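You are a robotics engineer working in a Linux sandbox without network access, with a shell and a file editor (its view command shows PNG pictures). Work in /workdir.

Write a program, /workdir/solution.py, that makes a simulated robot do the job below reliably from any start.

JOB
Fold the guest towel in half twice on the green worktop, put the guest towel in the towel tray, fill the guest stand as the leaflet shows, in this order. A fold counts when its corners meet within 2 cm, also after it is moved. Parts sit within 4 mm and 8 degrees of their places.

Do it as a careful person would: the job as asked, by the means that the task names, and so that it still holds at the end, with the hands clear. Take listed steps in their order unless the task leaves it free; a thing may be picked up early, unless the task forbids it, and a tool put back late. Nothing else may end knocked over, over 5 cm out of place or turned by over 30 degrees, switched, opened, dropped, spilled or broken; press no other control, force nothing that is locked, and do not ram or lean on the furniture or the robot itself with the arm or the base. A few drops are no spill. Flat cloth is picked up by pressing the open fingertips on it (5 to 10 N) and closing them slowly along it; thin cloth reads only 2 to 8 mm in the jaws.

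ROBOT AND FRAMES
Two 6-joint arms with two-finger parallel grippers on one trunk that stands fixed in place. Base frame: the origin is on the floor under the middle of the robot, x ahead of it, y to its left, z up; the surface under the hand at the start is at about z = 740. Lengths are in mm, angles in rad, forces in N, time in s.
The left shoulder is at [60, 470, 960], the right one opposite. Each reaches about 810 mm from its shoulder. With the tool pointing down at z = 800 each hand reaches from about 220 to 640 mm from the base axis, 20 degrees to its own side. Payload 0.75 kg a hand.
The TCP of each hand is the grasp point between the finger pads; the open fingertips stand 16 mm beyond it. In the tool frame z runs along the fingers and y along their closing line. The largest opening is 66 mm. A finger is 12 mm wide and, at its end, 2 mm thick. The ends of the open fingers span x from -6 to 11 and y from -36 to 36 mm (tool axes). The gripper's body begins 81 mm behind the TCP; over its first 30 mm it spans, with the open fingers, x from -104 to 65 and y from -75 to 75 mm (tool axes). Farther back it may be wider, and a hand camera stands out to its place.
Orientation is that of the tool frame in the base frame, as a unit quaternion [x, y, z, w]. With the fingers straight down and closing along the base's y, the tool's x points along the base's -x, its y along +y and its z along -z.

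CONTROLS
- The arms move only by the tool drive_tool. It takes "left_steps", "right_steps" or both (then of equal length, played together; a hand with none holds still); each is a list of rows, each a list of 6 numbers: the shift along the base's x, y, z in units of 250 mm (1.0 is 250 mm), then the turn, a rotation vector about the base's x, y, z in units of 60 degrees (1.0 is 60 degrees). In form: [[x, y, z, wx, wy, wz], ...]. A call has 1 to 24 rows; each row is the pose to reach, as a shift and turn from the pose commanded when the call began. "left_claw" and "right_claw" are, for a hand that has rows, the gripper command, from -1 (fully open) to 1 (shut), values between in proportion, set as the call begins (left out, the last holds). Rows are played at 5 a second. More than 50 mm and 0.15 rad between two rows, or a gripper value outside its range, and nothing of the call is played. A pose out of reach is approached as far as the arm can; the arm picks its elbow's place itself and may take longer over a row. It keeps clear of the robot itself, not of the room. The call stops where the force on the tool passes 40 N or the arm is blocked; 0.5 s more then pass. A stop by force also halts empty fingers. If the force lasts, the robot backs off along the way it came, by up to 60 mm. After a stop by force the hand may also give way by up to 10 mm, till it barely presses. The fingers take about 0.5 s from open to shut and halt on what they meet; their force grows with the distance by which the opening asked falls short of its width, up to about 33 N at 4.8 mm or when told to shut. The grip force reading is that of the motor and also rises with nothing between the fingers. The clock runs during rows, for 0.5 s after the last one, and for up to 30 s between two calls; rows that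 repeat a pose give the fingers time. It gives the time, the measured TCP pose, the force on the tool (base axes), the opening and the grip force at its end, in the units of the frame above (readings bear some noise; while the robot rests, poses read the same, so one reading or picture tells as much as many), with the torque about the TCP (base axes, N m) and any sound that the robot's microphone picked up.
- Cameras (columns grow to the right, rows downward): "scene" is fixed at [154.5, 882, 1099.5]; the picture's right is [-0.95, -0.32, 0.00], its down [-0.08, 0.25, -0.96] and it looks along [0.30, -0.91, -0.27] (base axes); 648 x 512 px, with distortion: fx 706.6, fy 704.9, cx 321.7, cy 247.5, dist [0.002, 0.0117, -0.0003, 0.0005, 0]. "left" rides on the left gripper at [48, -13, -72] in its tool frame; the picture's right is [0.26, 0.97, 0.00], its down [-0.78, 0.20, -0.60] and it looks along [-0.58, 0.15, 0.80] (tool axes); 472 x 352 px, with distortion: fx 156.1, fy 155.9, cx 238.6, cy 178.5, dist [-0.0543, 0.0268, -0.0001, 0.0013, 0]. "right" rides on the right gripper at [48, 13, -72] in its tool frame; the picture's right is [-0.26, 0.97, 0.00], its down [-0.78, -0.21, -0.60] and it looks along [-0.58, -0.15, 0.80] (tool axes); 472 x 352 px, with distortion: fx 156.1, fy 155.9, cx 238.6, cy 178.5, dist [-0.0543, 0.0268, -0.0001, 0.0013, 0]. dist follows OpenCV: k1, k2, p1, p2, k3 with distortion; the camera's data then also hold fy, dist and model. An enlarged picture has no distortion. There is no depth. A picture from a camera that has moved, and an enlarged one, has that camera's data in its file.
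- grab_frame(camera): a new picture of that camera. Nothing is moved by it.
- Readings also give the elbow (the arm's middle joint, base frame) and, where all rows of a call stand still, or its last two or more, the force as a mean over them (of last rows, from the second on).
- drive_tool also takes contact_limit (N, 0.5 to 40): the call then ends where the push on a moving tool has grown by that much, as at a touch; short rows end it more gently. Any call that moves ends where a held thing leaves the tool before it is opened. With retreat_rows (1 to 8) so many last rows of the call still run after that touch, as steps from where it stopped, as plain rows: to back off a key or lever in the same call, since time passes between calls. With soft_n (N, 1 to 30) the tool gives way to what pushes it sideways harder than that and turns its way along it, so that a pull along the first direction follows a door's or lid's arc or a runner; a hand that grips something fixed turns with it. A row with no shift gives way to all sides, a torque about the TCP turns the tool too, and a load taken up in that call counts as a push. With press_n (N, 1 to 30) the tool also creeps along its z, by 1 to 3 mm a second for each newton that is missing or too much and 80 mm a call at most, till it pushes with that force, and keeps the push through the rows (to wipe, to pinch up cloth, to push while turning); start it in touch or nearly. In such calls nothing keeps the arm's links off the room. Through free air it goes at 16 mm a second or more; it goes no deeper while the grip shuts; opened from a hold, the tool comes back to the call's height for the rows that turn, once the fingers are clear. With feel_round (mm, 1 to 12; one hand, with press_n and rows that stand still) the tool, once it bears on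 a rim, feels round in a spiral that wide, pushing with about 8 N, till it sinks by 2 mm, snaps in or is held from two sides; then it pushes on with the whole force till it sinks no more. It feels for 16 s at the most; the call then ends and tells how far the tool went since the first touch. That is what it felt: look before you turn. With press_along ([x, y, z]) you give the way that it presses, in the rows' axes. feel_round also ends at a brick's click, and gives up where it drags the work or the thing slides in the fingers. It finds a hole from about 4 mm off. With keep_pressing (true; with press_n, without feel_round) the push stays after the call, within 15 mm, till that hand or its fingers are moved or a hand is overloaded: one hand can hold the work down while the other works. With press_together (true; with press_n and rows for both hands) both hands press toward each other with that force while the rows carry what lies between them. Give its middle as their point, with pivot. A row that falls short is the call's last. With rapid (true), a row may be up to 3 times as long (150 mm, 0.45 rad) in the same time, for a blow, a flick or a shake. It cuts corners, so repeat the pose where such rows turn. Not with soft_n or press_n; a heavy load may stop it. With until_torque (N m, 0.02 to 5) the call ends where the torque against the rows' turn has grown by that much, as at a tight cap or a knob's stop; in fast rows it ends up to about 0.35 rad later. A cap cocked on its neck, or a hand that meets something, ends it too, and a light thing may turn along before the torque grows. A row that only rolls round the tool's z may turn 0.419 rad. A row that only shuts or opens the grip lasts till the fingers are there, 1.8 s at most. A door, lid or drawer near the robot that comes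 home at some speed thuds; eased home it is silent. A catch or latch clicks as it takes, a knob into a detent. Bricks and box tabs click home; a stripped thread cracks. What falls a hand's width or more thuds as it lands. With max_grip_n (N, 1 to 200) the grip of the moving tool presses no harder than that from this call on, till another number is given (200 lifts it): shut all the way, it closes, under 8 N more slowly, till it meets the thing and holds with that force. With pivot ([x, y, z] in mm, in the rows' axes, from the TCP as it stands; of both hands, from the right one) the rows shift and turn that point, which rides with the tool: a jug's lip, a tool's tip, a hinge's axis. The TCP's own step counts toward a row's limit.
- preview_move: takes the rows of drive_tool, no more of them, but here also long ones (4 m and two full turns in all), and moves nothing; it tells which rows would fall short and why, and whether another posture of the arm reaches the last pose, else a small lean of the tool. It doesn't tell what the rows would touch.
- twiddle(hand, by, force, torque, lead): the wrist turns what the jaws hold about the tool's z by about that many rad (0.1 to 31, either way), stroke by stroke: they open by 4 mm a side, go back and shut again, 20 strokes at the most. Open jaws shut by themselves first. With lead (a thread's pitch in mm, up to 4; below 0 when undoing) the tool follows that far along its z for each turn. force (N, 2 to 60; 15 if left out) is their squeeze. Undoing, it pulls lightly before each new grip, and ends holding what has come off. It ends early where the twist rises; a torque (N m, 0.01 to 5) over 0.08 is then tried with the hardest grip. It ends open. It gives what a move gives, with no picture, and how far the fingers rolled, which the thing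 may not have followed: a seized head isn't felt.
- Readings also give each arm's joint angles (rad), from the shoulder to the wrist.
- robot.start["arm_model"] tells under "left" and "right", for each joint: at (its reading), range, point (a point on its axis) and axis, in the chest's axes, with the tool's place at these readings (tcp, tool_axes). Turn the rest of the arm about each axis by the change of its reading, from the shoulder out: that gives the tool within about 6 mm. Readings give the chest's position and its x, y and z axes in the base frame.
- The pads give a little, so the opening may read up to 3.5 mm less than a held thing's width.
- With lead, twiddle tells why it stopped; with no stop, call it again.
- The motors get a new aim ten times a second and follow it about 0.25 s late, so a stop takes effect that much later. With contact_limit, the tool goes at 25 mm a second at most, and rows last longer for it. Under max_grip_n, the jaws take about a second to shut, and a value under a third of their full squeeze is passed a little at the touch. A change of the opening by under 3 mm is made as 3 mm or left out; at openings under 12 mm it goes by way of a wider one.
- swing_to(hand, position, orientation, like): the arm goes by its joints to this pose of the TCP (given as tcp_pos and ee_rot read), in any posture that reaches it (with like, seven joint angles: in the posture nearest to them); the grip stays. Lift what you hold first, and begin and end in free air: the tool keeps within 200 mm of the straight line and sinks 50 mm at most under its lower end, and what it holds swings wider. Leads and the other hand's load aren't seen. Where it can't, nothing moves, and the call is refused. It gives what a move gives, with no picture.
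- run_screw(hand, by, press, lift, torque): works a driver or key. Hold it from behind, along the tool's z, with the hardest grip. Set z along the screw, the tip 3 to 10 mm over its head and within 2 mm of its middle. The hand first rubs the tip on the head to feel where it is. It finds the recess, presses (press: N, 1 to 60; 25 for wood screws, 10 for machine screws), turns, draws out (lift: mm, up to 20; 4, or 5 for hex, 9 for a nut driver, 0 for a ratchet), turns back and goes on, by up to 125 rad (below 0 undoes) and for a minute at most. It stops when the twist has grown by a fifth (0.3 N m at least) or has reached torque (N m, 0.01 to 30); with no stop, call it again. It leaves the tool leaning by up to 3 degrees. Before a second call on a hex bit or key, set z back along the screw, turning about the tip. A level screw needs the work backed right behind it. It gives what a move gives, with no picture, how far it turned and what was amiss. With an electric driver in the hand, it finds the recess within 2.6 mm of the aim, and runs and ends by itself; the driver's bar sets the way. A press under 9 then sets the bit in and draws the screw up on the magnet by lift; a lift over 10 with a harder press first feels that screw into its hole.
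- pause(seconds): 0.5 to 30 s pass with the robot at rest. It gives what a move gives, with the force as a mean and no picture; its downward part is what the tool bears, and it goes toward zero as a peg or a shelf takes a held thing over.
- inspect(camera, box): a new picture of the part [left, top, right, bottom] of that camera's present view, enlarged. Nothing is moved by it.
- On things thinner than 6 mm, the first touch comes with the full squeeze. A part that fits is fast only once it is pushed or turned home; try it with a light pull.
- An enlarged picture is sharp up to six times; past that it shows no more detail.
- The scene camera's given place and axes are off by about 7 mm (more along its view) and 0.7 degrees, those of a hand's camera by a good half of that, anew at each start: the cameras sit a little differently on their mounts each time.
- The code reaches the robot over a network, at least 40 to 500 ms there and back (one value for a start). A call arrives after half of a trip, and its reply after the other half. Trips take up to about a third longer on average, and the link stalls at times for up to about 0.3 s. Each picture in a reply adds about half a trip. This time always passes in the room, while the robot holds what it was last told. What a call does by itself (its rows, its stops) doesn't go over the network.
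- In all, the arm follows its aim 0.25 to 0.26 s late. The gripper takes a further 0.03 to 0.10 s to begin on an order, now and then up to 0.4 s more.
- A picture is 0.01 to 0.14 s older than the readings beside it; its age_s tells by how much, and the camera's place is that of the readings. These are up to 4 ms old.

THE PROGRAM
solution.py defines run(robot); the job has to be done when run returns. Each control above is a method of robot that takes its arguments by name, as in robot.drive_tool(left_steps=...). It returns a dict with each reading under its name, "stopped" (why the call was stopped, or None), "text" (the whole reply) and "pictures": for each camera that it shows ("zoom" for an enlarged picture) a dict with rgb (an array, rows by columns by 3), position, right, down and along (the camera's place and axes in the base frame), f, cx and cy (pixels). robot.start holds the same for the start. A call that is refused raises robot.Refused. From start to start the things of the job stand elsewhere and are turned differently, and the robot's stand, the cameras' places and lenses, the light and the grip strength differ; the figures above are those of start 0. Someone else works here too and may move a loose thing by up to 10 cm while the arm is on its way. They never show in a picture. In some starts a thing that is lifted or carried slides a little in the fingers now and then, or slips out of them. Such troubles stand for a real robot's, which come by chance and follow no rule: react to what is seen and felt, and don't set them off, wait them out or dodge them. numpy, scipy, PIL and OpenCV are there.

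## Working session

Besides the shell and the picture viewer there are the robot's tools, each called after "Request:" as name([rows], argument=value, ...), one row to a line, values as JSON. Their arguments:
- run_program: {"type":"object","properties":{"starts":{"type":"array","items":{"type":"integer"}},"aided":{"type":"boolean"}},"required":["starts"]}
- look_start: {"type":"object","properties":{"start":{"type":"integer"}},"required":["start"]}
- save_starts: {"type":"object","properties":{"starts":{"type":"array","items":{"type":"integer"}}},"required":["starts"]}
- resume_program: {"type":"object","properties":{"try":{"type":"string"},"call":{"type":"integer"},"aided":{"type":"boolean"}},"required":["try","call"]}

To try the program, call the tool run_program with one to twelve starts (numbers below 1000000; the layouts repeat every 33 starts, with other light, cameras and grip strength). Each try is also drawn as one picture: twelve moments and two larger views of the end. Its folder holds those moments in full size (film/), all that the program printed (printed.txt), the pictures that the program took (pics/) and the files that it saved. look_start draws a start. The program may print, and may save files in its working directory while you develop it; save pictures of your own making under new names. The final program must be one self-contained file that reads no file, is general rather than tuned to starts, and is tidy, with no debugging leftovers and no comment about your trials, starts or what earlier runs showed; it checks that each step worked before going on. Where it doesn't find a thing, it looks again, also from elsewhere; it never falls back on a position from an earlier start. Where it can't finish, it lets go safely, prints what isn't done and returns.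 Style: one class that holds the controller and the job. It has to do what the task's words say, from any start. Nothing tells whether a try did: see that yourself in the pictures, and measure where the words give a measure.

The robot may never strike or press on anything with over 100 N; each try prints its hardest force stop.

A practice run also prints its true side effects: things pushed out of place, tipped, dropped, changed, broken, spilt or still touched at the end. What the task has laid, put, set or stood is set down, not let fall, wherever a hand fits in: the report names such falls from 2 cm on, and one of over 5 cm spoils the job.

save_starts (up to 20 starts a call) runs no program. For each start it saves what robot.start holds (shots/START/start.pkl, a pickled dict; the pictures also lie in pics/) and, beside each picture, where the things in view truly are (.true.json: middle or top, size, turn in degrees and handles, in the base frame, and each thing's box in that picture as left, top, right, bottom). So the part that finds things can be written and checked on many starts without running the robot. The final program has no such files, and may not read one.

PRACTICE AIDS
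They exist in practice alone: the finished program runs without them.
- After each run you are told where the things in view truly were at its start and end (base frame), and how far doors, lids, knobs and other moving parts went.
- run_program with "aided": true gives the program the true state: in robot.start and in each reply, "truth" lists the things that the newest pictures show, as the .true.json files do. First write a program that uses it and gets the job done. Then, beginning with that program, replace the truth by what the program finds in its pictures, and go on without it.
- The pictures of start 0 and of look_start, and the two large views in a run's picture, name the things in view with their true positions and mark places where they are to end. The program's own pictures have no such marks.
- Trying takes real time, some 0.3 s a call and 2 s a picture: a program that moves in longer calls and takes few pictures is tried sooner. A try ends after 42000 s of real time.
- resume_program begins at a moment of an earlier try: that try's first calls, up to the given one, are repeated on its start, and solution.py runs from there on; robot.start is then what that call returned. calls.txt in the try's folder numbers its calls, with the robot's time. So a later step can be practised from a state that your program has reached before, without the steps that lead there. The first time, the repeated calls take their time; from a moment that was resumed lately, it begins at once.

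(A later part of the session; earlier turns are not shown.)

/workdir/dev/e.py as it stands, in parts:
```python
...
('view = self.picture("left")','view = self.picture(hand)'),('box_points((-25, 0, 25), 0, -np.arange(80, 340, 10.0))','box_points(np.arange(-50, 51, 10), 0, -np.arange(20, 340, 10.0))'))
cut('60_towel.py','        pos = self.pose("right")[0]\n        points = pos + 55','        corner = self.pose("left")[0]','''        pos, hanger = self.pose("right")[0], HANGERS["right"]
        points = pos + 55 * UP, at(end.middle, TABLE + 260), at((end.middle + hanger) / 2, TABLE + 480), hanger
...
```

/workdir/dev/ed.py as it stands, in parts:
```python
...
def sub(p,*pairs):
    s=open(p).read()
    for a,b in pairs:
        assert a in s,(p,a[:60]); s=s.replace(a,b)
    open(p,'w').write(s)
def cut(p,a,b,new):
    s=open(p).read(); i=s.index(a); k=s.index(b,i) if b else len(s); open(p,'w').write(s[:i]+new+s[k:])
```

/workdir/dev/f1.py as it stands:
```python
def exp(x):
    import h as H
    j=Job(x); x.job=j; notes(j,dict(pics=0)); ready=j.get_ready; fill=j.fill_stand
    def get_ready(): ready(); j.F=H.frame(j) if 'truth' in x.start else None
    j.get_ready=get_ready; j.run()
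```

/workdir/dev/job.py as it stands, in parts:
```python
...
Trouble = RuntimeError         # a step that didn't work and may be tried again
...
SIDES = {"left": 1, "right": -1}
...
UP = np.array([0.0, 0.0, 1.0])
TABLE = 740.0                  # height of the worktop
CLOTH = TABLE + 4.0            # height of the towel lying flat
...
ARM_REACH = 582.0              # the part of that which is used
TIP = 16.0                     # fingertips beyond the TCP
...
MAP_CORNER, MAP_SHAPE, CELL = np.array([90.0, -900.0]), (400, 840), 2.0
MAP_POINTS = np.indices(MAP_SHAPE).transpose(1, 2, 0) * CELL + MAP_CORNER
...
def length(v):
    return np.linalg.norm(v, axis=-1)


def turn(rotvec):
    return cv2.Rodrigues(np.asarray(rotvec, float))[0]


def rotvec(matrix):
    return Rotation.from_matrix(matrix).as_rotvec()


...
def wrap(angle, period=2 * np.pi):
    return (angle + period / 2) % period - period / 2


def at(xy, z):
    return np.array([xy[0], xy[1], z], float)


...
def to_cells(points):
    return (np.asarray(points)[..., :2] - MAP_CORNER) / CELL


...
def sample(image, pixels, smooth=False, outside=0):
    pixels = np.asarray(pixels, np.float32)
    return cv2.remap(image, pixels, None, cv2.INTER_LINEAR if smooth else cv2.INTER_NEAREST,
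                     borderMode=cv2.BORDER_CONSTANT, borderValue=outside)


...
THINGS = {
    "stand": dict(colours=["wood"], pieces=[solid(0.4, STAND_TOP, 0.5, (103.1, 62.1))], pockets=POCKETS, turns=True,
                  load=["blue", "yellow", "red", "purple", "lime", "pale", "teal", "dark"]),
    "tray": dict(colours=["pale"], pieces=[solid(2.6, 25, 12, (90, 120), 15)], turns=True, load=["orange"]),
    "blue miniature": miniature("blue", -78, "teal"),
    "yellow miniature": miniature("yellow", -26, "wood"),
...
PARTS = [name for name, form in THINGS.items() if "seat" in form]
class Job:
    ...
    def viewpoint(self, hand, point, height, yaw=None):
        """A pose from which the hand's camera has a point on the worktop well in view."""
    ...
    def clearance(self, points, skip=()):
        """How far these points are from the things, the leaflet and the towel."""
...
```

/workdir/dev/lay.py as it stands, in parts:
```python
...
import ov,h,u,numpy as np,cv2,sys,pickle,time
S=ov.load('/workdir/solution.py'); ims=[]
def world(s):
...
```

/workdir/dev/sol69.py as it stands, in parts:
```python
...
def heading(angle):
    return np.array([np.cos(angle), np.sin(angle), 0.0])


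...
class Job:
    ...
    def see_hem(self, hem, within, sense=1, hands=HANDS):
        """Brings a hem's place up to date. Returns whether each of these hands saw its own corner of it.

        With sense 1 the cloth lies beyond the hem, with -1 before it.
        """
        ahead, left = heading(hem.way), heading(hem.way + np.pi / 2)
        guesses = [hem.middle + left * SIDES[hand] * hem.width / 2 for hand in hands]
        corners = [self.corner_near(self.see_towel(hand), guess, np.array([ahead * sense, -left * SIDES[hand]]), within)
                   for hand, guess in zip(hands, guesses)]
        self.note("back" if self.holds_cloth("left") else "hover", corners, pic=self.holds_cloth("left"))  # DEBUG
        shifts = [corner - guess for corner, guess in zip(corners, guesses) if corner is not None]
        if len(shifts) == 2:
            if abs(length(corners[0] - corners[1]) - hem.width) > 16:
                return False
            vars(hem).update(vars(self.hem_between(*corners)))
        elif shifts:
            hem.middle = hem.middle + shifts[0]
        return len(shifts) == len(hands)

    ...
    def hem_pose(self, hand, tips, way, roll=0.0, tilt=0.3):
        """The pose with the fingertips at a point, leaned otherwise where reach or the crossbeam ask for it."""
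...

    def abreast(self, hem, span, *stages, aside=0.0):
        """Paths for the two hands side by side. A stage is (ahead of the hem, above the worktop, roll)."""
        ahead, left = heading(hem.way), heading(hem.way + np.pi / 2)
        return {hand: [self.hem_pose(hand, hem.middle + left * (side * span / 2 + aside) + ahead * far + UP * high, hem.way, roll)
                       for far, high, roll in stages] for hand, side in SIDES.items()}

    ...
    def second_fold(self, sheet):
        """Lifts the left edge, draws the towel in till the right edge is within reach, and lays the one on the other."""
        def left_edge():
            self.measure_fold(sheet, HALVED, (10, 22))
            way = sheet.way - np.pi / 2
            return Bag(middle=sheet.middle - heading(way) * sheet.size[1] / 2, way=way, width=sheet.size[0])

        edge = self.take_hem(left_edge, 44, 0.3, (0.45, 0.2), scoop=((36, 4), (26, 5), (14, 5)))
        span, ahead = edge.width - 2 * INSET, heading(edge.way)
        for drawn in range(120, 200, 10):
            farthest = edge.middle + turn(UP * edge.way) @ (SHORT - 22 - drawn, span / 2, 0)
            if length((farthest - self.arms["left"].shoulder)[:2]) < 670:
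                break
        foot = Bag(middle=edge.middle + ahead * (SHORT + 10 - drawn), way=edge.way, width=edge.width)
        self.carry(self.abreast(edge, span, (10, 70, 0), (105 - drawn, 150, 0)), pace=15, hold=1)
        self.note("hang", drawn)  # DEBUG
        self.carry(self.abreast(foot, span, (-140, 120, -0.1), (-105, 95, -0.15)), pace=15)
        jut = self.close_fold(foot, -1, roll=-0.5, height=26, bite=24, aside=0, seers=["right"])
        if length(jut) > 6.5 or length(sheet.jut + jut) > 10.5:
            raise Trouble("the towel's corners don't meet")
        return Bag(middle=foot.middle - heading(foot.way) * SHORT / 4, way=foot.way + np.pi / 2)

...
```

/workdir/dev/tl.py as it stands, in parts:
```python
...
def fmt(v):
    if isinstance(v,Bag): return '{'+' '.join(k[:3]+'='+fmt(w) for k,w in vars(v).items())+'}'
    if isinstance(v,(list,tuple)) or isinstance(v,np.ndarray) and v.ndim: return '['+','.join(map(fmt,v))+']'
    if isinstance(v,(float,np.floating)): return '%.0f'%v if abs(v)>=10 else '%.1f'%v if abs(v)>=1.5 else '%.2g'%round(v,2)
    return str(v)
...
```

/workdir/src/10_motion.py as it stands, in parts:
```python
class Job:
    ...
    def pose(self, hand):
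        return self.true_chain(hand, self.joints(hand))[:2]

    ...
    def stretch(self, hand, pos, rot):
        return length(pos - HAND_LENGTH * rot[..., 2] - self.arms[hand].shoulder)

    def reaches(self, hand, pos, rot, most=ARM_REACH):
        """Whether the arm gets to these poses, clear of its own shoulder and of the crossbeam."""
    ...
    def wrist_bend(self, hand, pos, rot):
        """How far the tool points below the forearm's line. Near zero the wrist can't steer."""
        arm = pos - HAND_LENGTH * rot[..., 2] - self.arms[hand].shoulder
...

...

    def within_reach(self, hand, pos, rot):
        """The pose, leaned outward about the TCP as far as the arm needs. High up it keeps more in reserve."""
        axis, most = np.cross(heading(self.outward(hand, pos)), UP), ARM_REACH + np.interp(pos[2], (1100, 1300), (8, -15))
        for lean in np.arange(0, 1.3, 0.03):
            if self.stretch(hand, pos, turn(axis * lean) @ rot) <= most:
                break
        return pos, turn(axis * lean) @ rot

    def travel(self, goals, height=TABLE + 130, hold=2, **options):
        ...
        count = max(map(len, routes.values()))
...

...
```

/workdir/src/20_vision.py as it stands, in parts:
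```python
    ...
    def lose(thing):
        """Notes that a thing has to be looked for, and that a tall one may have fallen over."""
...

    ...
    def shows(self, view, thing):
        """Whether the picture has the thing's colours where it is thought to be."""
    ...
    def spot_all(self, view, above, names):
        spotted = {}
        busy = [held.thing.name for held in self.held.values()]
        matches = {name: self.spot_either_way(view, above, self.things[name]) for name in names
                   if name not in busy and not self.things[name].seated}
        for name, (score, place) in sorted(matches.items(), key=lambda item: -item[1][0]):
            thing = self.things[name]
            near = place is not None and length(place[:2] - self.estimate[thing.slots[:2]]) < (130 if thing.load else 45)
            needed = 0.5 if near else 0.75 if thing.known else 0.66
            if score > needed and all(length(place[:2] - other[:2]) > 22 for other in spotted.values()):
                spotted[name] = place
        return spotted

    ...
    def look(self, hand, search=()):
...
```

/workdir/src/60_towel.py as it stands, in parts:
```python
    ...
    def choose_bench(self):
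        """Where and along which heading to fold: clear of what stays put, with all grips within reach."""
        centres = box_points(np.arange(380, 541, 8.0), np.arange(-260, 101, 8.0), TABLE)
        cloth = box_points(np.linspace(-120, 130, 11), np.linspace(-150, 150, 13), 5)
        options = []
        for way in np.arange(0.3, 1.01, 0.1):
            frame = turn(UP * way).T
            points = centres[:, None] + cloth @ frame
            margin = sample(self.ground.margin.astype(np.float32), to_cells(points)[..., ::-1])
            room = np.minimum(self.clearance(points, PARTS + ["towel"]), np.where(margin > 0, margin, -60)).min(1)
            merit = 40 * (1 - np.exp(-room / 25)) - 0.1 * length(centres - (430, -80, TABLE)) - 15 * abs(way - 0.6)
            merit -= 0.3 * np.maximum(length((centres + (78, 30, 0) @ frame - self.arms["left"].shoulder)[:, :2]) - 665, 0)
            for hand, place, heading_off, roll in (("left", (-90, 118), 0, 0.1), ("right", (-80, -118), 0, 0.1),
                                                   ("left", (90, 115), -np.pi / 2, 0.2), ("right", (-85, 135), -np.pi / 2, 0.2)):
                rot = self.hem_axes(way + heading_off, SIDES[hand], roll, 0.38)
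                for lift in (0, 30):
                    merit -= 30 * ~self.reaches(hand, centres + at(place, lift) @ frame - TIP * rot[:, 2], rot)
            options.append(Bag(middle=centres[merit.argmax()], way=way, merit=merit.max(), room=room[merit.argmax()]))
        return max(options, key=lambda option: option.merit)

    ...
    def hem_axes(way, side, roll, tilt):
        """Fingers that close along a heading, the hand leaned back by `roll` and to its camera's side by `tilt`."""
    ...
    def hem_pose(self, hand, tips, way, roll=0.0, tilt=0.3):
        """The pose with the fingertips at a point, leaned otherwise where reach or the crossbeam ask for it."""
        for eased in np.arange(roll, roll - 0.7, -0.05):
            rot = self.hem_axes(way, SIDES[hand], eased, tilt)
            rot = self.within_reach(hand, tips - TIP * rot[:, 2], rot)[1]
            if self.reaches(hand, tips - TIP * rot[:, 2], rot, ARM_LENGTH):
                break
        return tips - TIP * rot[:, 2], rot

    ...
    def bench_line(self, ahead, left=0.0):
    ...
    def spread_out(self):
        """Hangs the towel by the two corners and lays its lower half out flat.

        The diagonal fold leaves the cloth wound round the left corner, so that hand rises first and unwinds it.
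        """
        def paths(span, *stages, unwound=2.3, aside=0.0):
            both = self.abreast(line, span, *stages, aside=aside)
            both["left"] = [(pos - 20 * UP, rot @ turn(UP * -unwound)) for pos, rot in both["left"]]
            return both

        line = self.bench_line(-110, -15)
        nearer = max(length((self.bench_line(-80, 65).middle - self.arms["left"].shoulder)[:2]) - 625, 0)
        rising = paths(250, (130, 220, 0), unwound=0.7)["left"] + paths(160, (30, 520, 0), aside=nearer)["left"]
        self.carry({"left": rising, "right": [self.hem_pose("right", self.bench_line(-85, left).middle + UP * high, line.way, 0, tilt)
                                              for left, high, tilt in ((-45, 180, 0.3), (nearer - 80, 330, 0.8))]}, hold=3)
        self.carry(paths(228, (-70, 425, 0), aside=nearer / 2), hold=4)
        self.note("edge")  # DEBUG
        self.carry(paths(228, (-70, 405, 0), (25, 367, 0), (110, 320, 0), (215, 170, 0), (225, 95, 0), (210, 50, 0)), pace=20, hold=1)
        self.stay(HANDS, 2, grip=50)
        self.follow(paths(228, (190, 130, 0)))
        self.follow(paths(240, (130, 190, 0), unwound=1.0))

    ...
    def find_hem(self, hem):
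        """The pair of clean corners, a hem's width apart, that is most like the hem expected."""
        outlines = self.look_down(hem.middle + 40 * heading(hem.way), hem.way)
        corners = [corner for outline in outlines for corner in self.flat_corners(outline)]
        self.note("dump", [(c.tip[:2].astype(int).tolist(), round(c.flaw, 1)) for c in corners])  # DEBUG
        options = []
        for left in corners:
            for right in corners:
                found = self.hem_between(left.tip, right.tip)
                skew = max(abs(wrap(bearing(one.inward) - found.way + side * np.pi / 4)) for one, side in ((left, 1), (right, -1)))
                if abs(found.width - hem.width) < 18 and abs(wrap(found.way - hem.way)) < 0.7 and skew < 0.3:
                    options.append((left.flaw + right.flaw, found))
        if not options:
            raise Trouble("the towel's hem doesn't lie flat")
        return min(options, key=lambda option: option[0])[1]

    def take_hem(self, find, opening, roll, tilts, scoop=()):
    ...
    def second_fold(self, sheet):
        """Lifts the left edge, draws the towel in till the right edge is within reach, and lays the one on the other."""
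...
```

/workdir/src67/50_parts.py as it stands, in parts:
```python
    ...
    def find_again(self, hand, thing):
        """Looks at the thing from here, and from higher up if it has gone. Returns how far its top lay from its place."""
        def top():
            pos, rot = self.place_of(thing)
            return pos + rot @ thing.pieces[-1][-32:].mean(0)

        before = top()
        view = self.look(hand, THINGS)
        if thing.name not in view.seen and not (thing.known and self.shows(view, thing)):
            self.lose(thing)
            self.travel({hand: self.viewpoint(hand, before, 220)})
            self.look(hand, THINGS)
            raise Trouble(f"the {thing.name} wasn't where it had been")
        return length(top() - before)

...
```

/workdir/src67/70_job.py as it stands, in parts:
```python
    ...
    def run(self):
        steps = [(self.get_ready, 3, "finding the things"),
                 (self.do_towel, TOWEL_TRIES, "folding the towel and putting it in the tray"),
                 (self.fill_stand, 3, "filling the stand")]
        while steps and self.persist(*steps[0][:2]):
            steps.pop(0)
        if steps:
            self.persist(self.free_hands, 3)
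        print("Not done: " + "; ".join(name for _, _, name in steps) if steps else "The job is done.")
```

View /workdir/view/a.png

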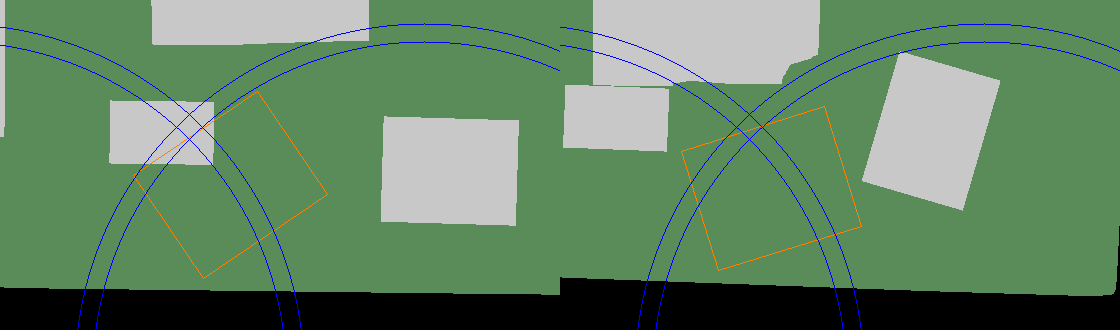

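```bash
cd /workdir/dev; python3 - <<'E'
from ed import *
cut('60_towel.py',"        options = []\n        for way in np.arange(0.3, 1.01, 0.1):","            options.append(Bag(middle=centres",
"""        spots = np.dstack([MAP_POINTS, np.full(MAP_SHAPE, CLOTH)])
        free = (self.ground.margin > 0) & (self.clearance(spots, PARTS + ["towel"]) > 0)
        margin = (ndimage.distance_transform_edt(free) - ndimage.distance_transform_edt(~free)).astype(np.float32) * CELL
        options = []
        for way in np.arange(0.4, 1.01, 0.05):
            frame = turn(UP * way).T
            room = sample(margin, to_cells(centres[:, None] + cloth @ frame)[..., ::-1]).min(1)
            merit = 40 * (1 - np.exp(-room / 25)) - 0.1 * length(centres - (430, -80, TABLE)) - 15 * abs(way - 0.6)
            merit -= 0.3 * np.maximum(length((centres + (78, 30, 0) @ frame - self.arms["left"].shoulder)[:, :2]) - 665, 0)
            for hand, place, heading_off, roll in (("left", (-95, 112), 0, 0.1), ("right", (-80, -118), 0, 0.1),
                                                   ("left", (90, 115), -np.pi / 2, 0.2), ("right", (-85, 135), -np.pi / 2, 0.2)):
                rot = self.hem_axes(way + heading_off, SIDES[hand], roll, 0.38)
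                grips = centres + at(place, 0) @ frame - TIP * rot[:, 2]
                merit -= np.maximum(self.stretch(hand, grips, rot) - ARM_REACH, 0) + 60 * ~self.reaches(hand, grips, rot, np.inf)
""")
sub('60_towel.py',("np.linspace(-150, 150, 13), 5)","np.linspace(-150, 150, 13), 0)"),
("        line = self.bench_line(-110, -15)\n","        line = self.bench_line(-100, 14)\n        line.way -= 0.08\n"),
("self.bench_line(-80, 65).middle","self.bench_line(-64, 92).middle"),
("self.bench_line(-85, left).middle","self.bench_line(-80, left).middle"),
("((-45, 180, 0.3), (nearer - 80, 330, 0.8))","((-25, 180, 0.3), (nearer - 55, 330, 0.8))"),
("        return min(options, key=lambda option: option[0])[1]\n","        found = min(options, key=lambda option: option[0])[1]\n        return Bag(middle=found.middle, way=found.way, width=hem.width)\n"),
("""            rot = self.within_reach(hand, tips - TIP * rot[:, 2], rot)[1]
""","""            inward = min(self.wrist_bend(hand, tips - TIP * rot[:, 2], rot) - 0.22, 0)
            rot = self.within_reach(hand, tips - TIP * rot[:, 2], rot, inward)[1]
"""),("leaned otherwise where reach or the crossbeam ask for it","leaned otherwise where reach, wrist or crossbeam ask for it"))
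sub('10_motion.py',("def within_reach(self, hand, pos, rot):","def within_reach(self, hand, pos, rot, least=0.0):"),("np.arange(0, 1.3, 0.03)","np.arange(least, 1.3, 0.03)"))
sub('20_vision.py',("""            needed = 0.5 if near""","""            near = near and thing.turns * abs(wrap(place[2] - self.estimate[thing.slots[2]], np.pi)) < 0.45
            needed = 0.5 if near"""))
sub('50_parts.py',("""        before = top()
        view = self.look(hand, THINGS)
        if thing.name not in view.seen and not (thing.known and self.shows(view, thing)):
            self.lose(thing)
            self.travel({hand: self.viewpoint(hand, before, 220)})
            self.look(hand, THINGS)
            raise Trouble(f"the {thing.name} wasn't where it had been")
""","""        before, here = top(), self.pose(hand)
        view = self.look(hand, THINGS)
        if thing.name not in view.seen and (thing.pockets or not (thing.known and self.shows(view, thing))):
            self.lose(thing)
            self.travel({hand: self.viewpoint(hand, before, 220)})
            self.look(hand, THINGS)
            if not (thing.pockets and thing.known):
                raise Trouble(f"the {thing.name} wasn't where it had been")
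            self.travel({hand: here})
"""))
sub('70_job.py',("(self.fill_stand, 3,","(self.fill_stand, 5,"))
E
./build.sh f1.py; cat > hh.py <<'E'
import lay,numpy as np,sys
from scipy.spatial.distance import cdist
S=lay.S; UP=S.UP
blk=np.stack(np.meshgrid(np.linspace(-115,-65,6),np.linspace(-27,27,7),np.linspace(-85,-125,5)),-1).reshape(-1,3)
def check(j):
    P={h:[] for h in S.HANDS}
    def rec(p,*a,**k):
        for h in p: P[h]+=p[h]
        return True
    j.carry=j.follow=rec; j.pinch=lambda p,*a,**k:rec({h:[v,(v[0]+35*UP,v[1])] for h,v in p.items()}); j.note=j.measure_fold=j.see_hem=lambda *a,**k:True
    j.second_fold(S.Bag(**vars(j.bench_line(16,5)),size=(201,298),jut=np.zeros(3))); o=[]
    for i in range(1,len(P['left'])):
        g=99
        for k in np.linspace(0,1,6):
            Q=[P[h][i-1][0]*(1-k)+P[h][i][0]*k+blk@(S.turn(S.rotvec(P[h][i][1]@P[h][i-1][1].T)*k)@P[h][i-1][1]).T for h in S.HANDS]; g=min(g,cdist(*Q).min())
        o.append(int(g))
    return o
if __name__=='__main__':
  j=lay.world(22); j.bench=S.Bag(middle=np.array([428,-44,740.]),way=.3); print('ref',check(j))
  for s in range(33):
    j=lay.world(s); j.bench=b=j.choose_bench(); print(s,S.fmt(b.middle[:2]),'%.2f m%d r%d'%(b.way,b.merit,b.room),*check(j))
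E
python3 hh.py
```

```text
ref [15, 15, 20, 2, 2, 1, 1, 1, 8, 37, 42, 49, 58]
0 [436,-156] 0.65 m5 r22 16 8 8 2 2 2 2 2 13 66 73 81 93
1 [452,-124] 0.85 m12 r18 16 8 8 2 2 2 1 1 13 73 85 93 99
2 [500,-52] 0.60 m28 r61 16 8 8 2 2 0 1 2 15 54 64 71 78
3 [436,-116] 0.65 m29 r46 16 8 8 2 2 2 1 0 16 71 78 86 97
4 [468,-76] 0.55 m29 r48 16 8 8 2 2 0 1 1 15 55 65 68 79
5 [436,-108] 0.60 m31 r48 16 8 8 2 2 1 0 0 18 67 74 81 92
6 [420,-92] 0.40 m22 r28 15 8 8 2 2 0 0 2 16 51 54 61 73
7 [460,-92] 0.60 m27 r38 16 8 8 2 2 1 1 2 13 60 68 74 85
8 [468,-76] 0.60 m31 r54 16 8 8 2 2 1 1 0 16 62 69 76 87
9 [460,12] 0.55 m24 r50 16 16 29 2 2 2 0 1 1 25 31 38 46
10 [500,-92] 0.90 m9 r20 16 8 8 2 2 2 1 2 8 68 80 87 99
11 [428,-124] 0.55 m21 r34 16 8 8 2 2 1 1 0 17 65 75 82 93
12 [476,-76] 0.60 m28 r44 16 8 8 2 2 0 0 1 15 58 68 72 83
13 [508,-44] 0.60 m27 r60 14 8 8 2 2 0 1 1 17 56 63 69 80
14 [492,-44] 0.55 m25 r45 15 12 12 2 2 0 0 2 16 54 63 67 77
15 [428,-68] 0.55 m33 r57 16 8 8 2 2 2 1 1 7 48 58 62 73
16 [436,-36] 0.50 m23 r34 16 12 12 2 2 2 0 1 3 39 45 49 60
17 [468,-84] 0.60 m27 r38 16 8 8 2 2 1 0 0 13 59 66 73 84
18 [436,-180] 0.65 m-55 r-4 16 8 8 2 2 2 2 3 17 71 82 89 99
19 [436,-132] 0.65 m9 r16 16 8 8 2 2 2 1 2 12 65 76 83 91
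20 [460,-84] 0.55 m24 r30 16 8 8 2 2 0 1 2 15 56 63 70 81
21 [484,-100] 0.85 m16 r28 16 8 8 2 2 2 1 3 11 67 78 86 99
22 [484,-20] 0.85 m15 r29 16 8 8 2 2 2 2 2 3 40 51 59 68
23 [468,-84] 0.60 m33 r68 16 8 8 2 2 1 0 0 13 59 66 73 84
24 [476,-76] 0.65 m27 r44 16 8 8 2 2 1 0 0 18 65 72 79 90
25 [468,-76] 0.60 m33 r70 16 8 8 2 2 1 1 0 16 62 69 76 87
26 [500,-52] 0.60 m29 r64 16 8 8 2 2 0 1 2 15 54 64 71 78
27 [444,-76] 0.55 m31 r46 16 8 8 2 2 0 1 1 15 57 67 74 82
28 [460,-116] 0.85 m17 r26 16 8 8 2 2 2 1 1 13 73 84 92 99
29 [452,-92] 0.60 m26 r32 16 8 8 2 2 1 0 1 17 65 72 78 90
30 [428,-76] 0.40 m25 r32 16 8 8 2 2 1 1 2 18 51 58 65 73
31 [468,-36] 0.60 m31 r70 16 8 8 2 2 2 0 1 6 50 56 63 71
32 [484,-84] 0.75 m19 r28 16 8 8 2 2 2 1 1 16 69 79 87 98
```

```bash
cd /workdir/dev; python3 - <<'E'
from ed import *
sub('60_towel.py',("def abreast(self, hem, span, *stages, aside=0.0):","def abreast(self, hem, span, *stages, aside=0.0, tilt=0.3):"),
("""        ahead, left = heading(hem.way), heading(hem.way + np.pi / 2)
        return {hand: [self.hem_pose(hand, hem.middle + left * (side * span / 2 + aside) + ahead * far + UP * high, hem.way, roll)
""","""        frame = turn(UP * hem.way)
        return {hand: [self.hem_pose(hand, hem.middle + frame @ (far, side * span / 2 + aside, high), hem.way, roll, tilt)
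"""),
("(105 - drawn, 150, 0)), pace","(105 - drawn, 150, 0), tilt=0.43), pace"),("(-105, 95, -0.15)), pace","(-105, 95, -0.25), tilt=0.43), pace"))
E
./build.sh f1.py; sed -i 's/np.linspace(-115,-65,6)/np.linspace(-104,-65,6)/; s/np.linspace(-85,-125,5)/np.linspace(-81,-125,5)/; s/for s in range(33)/for s in (1,6,9,13,16,18,22,30,31)/' hh.py; python3 hh.py; sed -i "s#S=ov.load('/workdir/solution.py')#import os; S=ov.load(os.environ.get('SOL','/workdir/solution.py'))#" lay.py; SOL=sol69.py python3 hh.py | head -5
```

```text
ref [33, 33, 37, 37, 44, 31, 20, 7, 7, 36, 39, 45, 56]
1 [452,-124] 0.85 m12 r18 35 26 26 26 48 48 48 27 27 73 83 90 99
6 [420,-92] 0.40 m22 r28 34 26 26 26 45 38 29 15 15 50 52 59 71
9 [460,12] 0.55 m24 r50 35 35 45 45 48 48 37 6 3 25 31 37 45
13 [508,-44] 0.60 m27 r60 33 26 26 26 46 41 32 16 17 54 61 67 78
16 [436,-36] 0.50 m23 r34 35 28 28 28 48 47 35 3 3 38 44 48 58
18 [436,-180] 0.65 m-55 r-4 35 26 26 26 48 48 48 21 21 67 78 85 97
22 [484,-20] 0.85 m15 r29 35 26 26 26 48 48 48 16 16 39 49 56 66
30 [428,-76] 0.40 m25 r32 35 26 26 26 47 36 28 17 17 50 56 63 72
31 [468,-36] 0.60 m31 r70 35 26 26 26 48 46 36 7 7 48 54 61 69
ref [33, 33, 37, 15, 15, 6, 2, 1, 7, 36, 42, 48, 59]
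1 [452,-140] 0.80 m9 r22 35 26 26 15 15 15 15 18 24 70 77 84 98
6 [420,-92] 0.40 m22 r27 34 26 26 15 15 9 3 1 15 51 57 63 74
9 [468,28] 0.60 m23 r54 35 35 49 18 18 15 13 8 3 23 29 32 43
13 [508,-44] 0.60 m27 r60 33 26 26 15 15 11 6 3 17 54 61 67 78
```

```bash
cd /workdir; ls; ls dev | head -150; wc -l src/*.py; ls runs | tail -15
```

```text
dev
pics
runs
shots
solution.py
src
src37
src55
src65
src67
start0
view
60_long.py.txt
__pycache__
_e.py
b.sh
bm.py
bt.py
bt2.py
bt3.py
bt4.py
build.sh
c1.py
c2.py
d1.py
dp.py
e.py
e1.py
e2.py
e3.py
ed.py
edges.pkl
f1.py
f2.py
f3.py
fin68.py
final.sh
fr.pkl
fs.py
g1.py
g2.py
g3.py
h.py
hang.pkl
hc.py
held.pkl
hf.py
hh.py
hs.py
hv.py
j1.py
jl.py
job.py
jt.py
k2.py
k3.py
kin.py
l1.py
l2.py
lay.py
lay2.py
lib0.py
lr.py
lr2.py
lt0.py
lt1.py
lt2.py
m.py
mont.py
mv.py
o.sh
o1.py
o2.py
o3.py
o4.py
old24.py
ov.py
p1.py
p2.py
pnp.py
ps.py
q.py
r1.py
rl.py
rp.py
s1.py
s2.py
s2b.py
sl.py
snap.py
snaps
so.sh
sol26.py
sol28.py
sol37.py
sol52.py
sol55.py
sol60.py
sol67.py
sol69.py
src_v1
sv.py
sv.sh
sx.py
sx.sh
sy.sh
t.sh
t1.py
t10.py
t11.py
t12.py
t13.py
t2.py
t3.py
t4.py
t5.py
t6.py
t7.py
t8.py
t9.py
tc.py
tl.py
tm.py
tt.sh
u.py
v1.py
v2.py
v3.py
v4.py
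v5.py
var.txt
w1.py
w2.py
w3.py
w4.py
   218 src/00_head.py
   274 src/10_motion.py
   420 src/20_vision.py
    91 src/30_survey.py
   157 src/40_cloth_vision.py
   305 src/50_parts.py
   532 src/60_towel.py
    66 src/70_job.py
     4 src/90_run.py
  2067 total
067_start54
067_start57
067_start59
067_start62
067_start65
068_start120
068_start132
069_start100
069_start105
069_start109
069_start117
069_start118
069_start121
069_start127
069_start131
```

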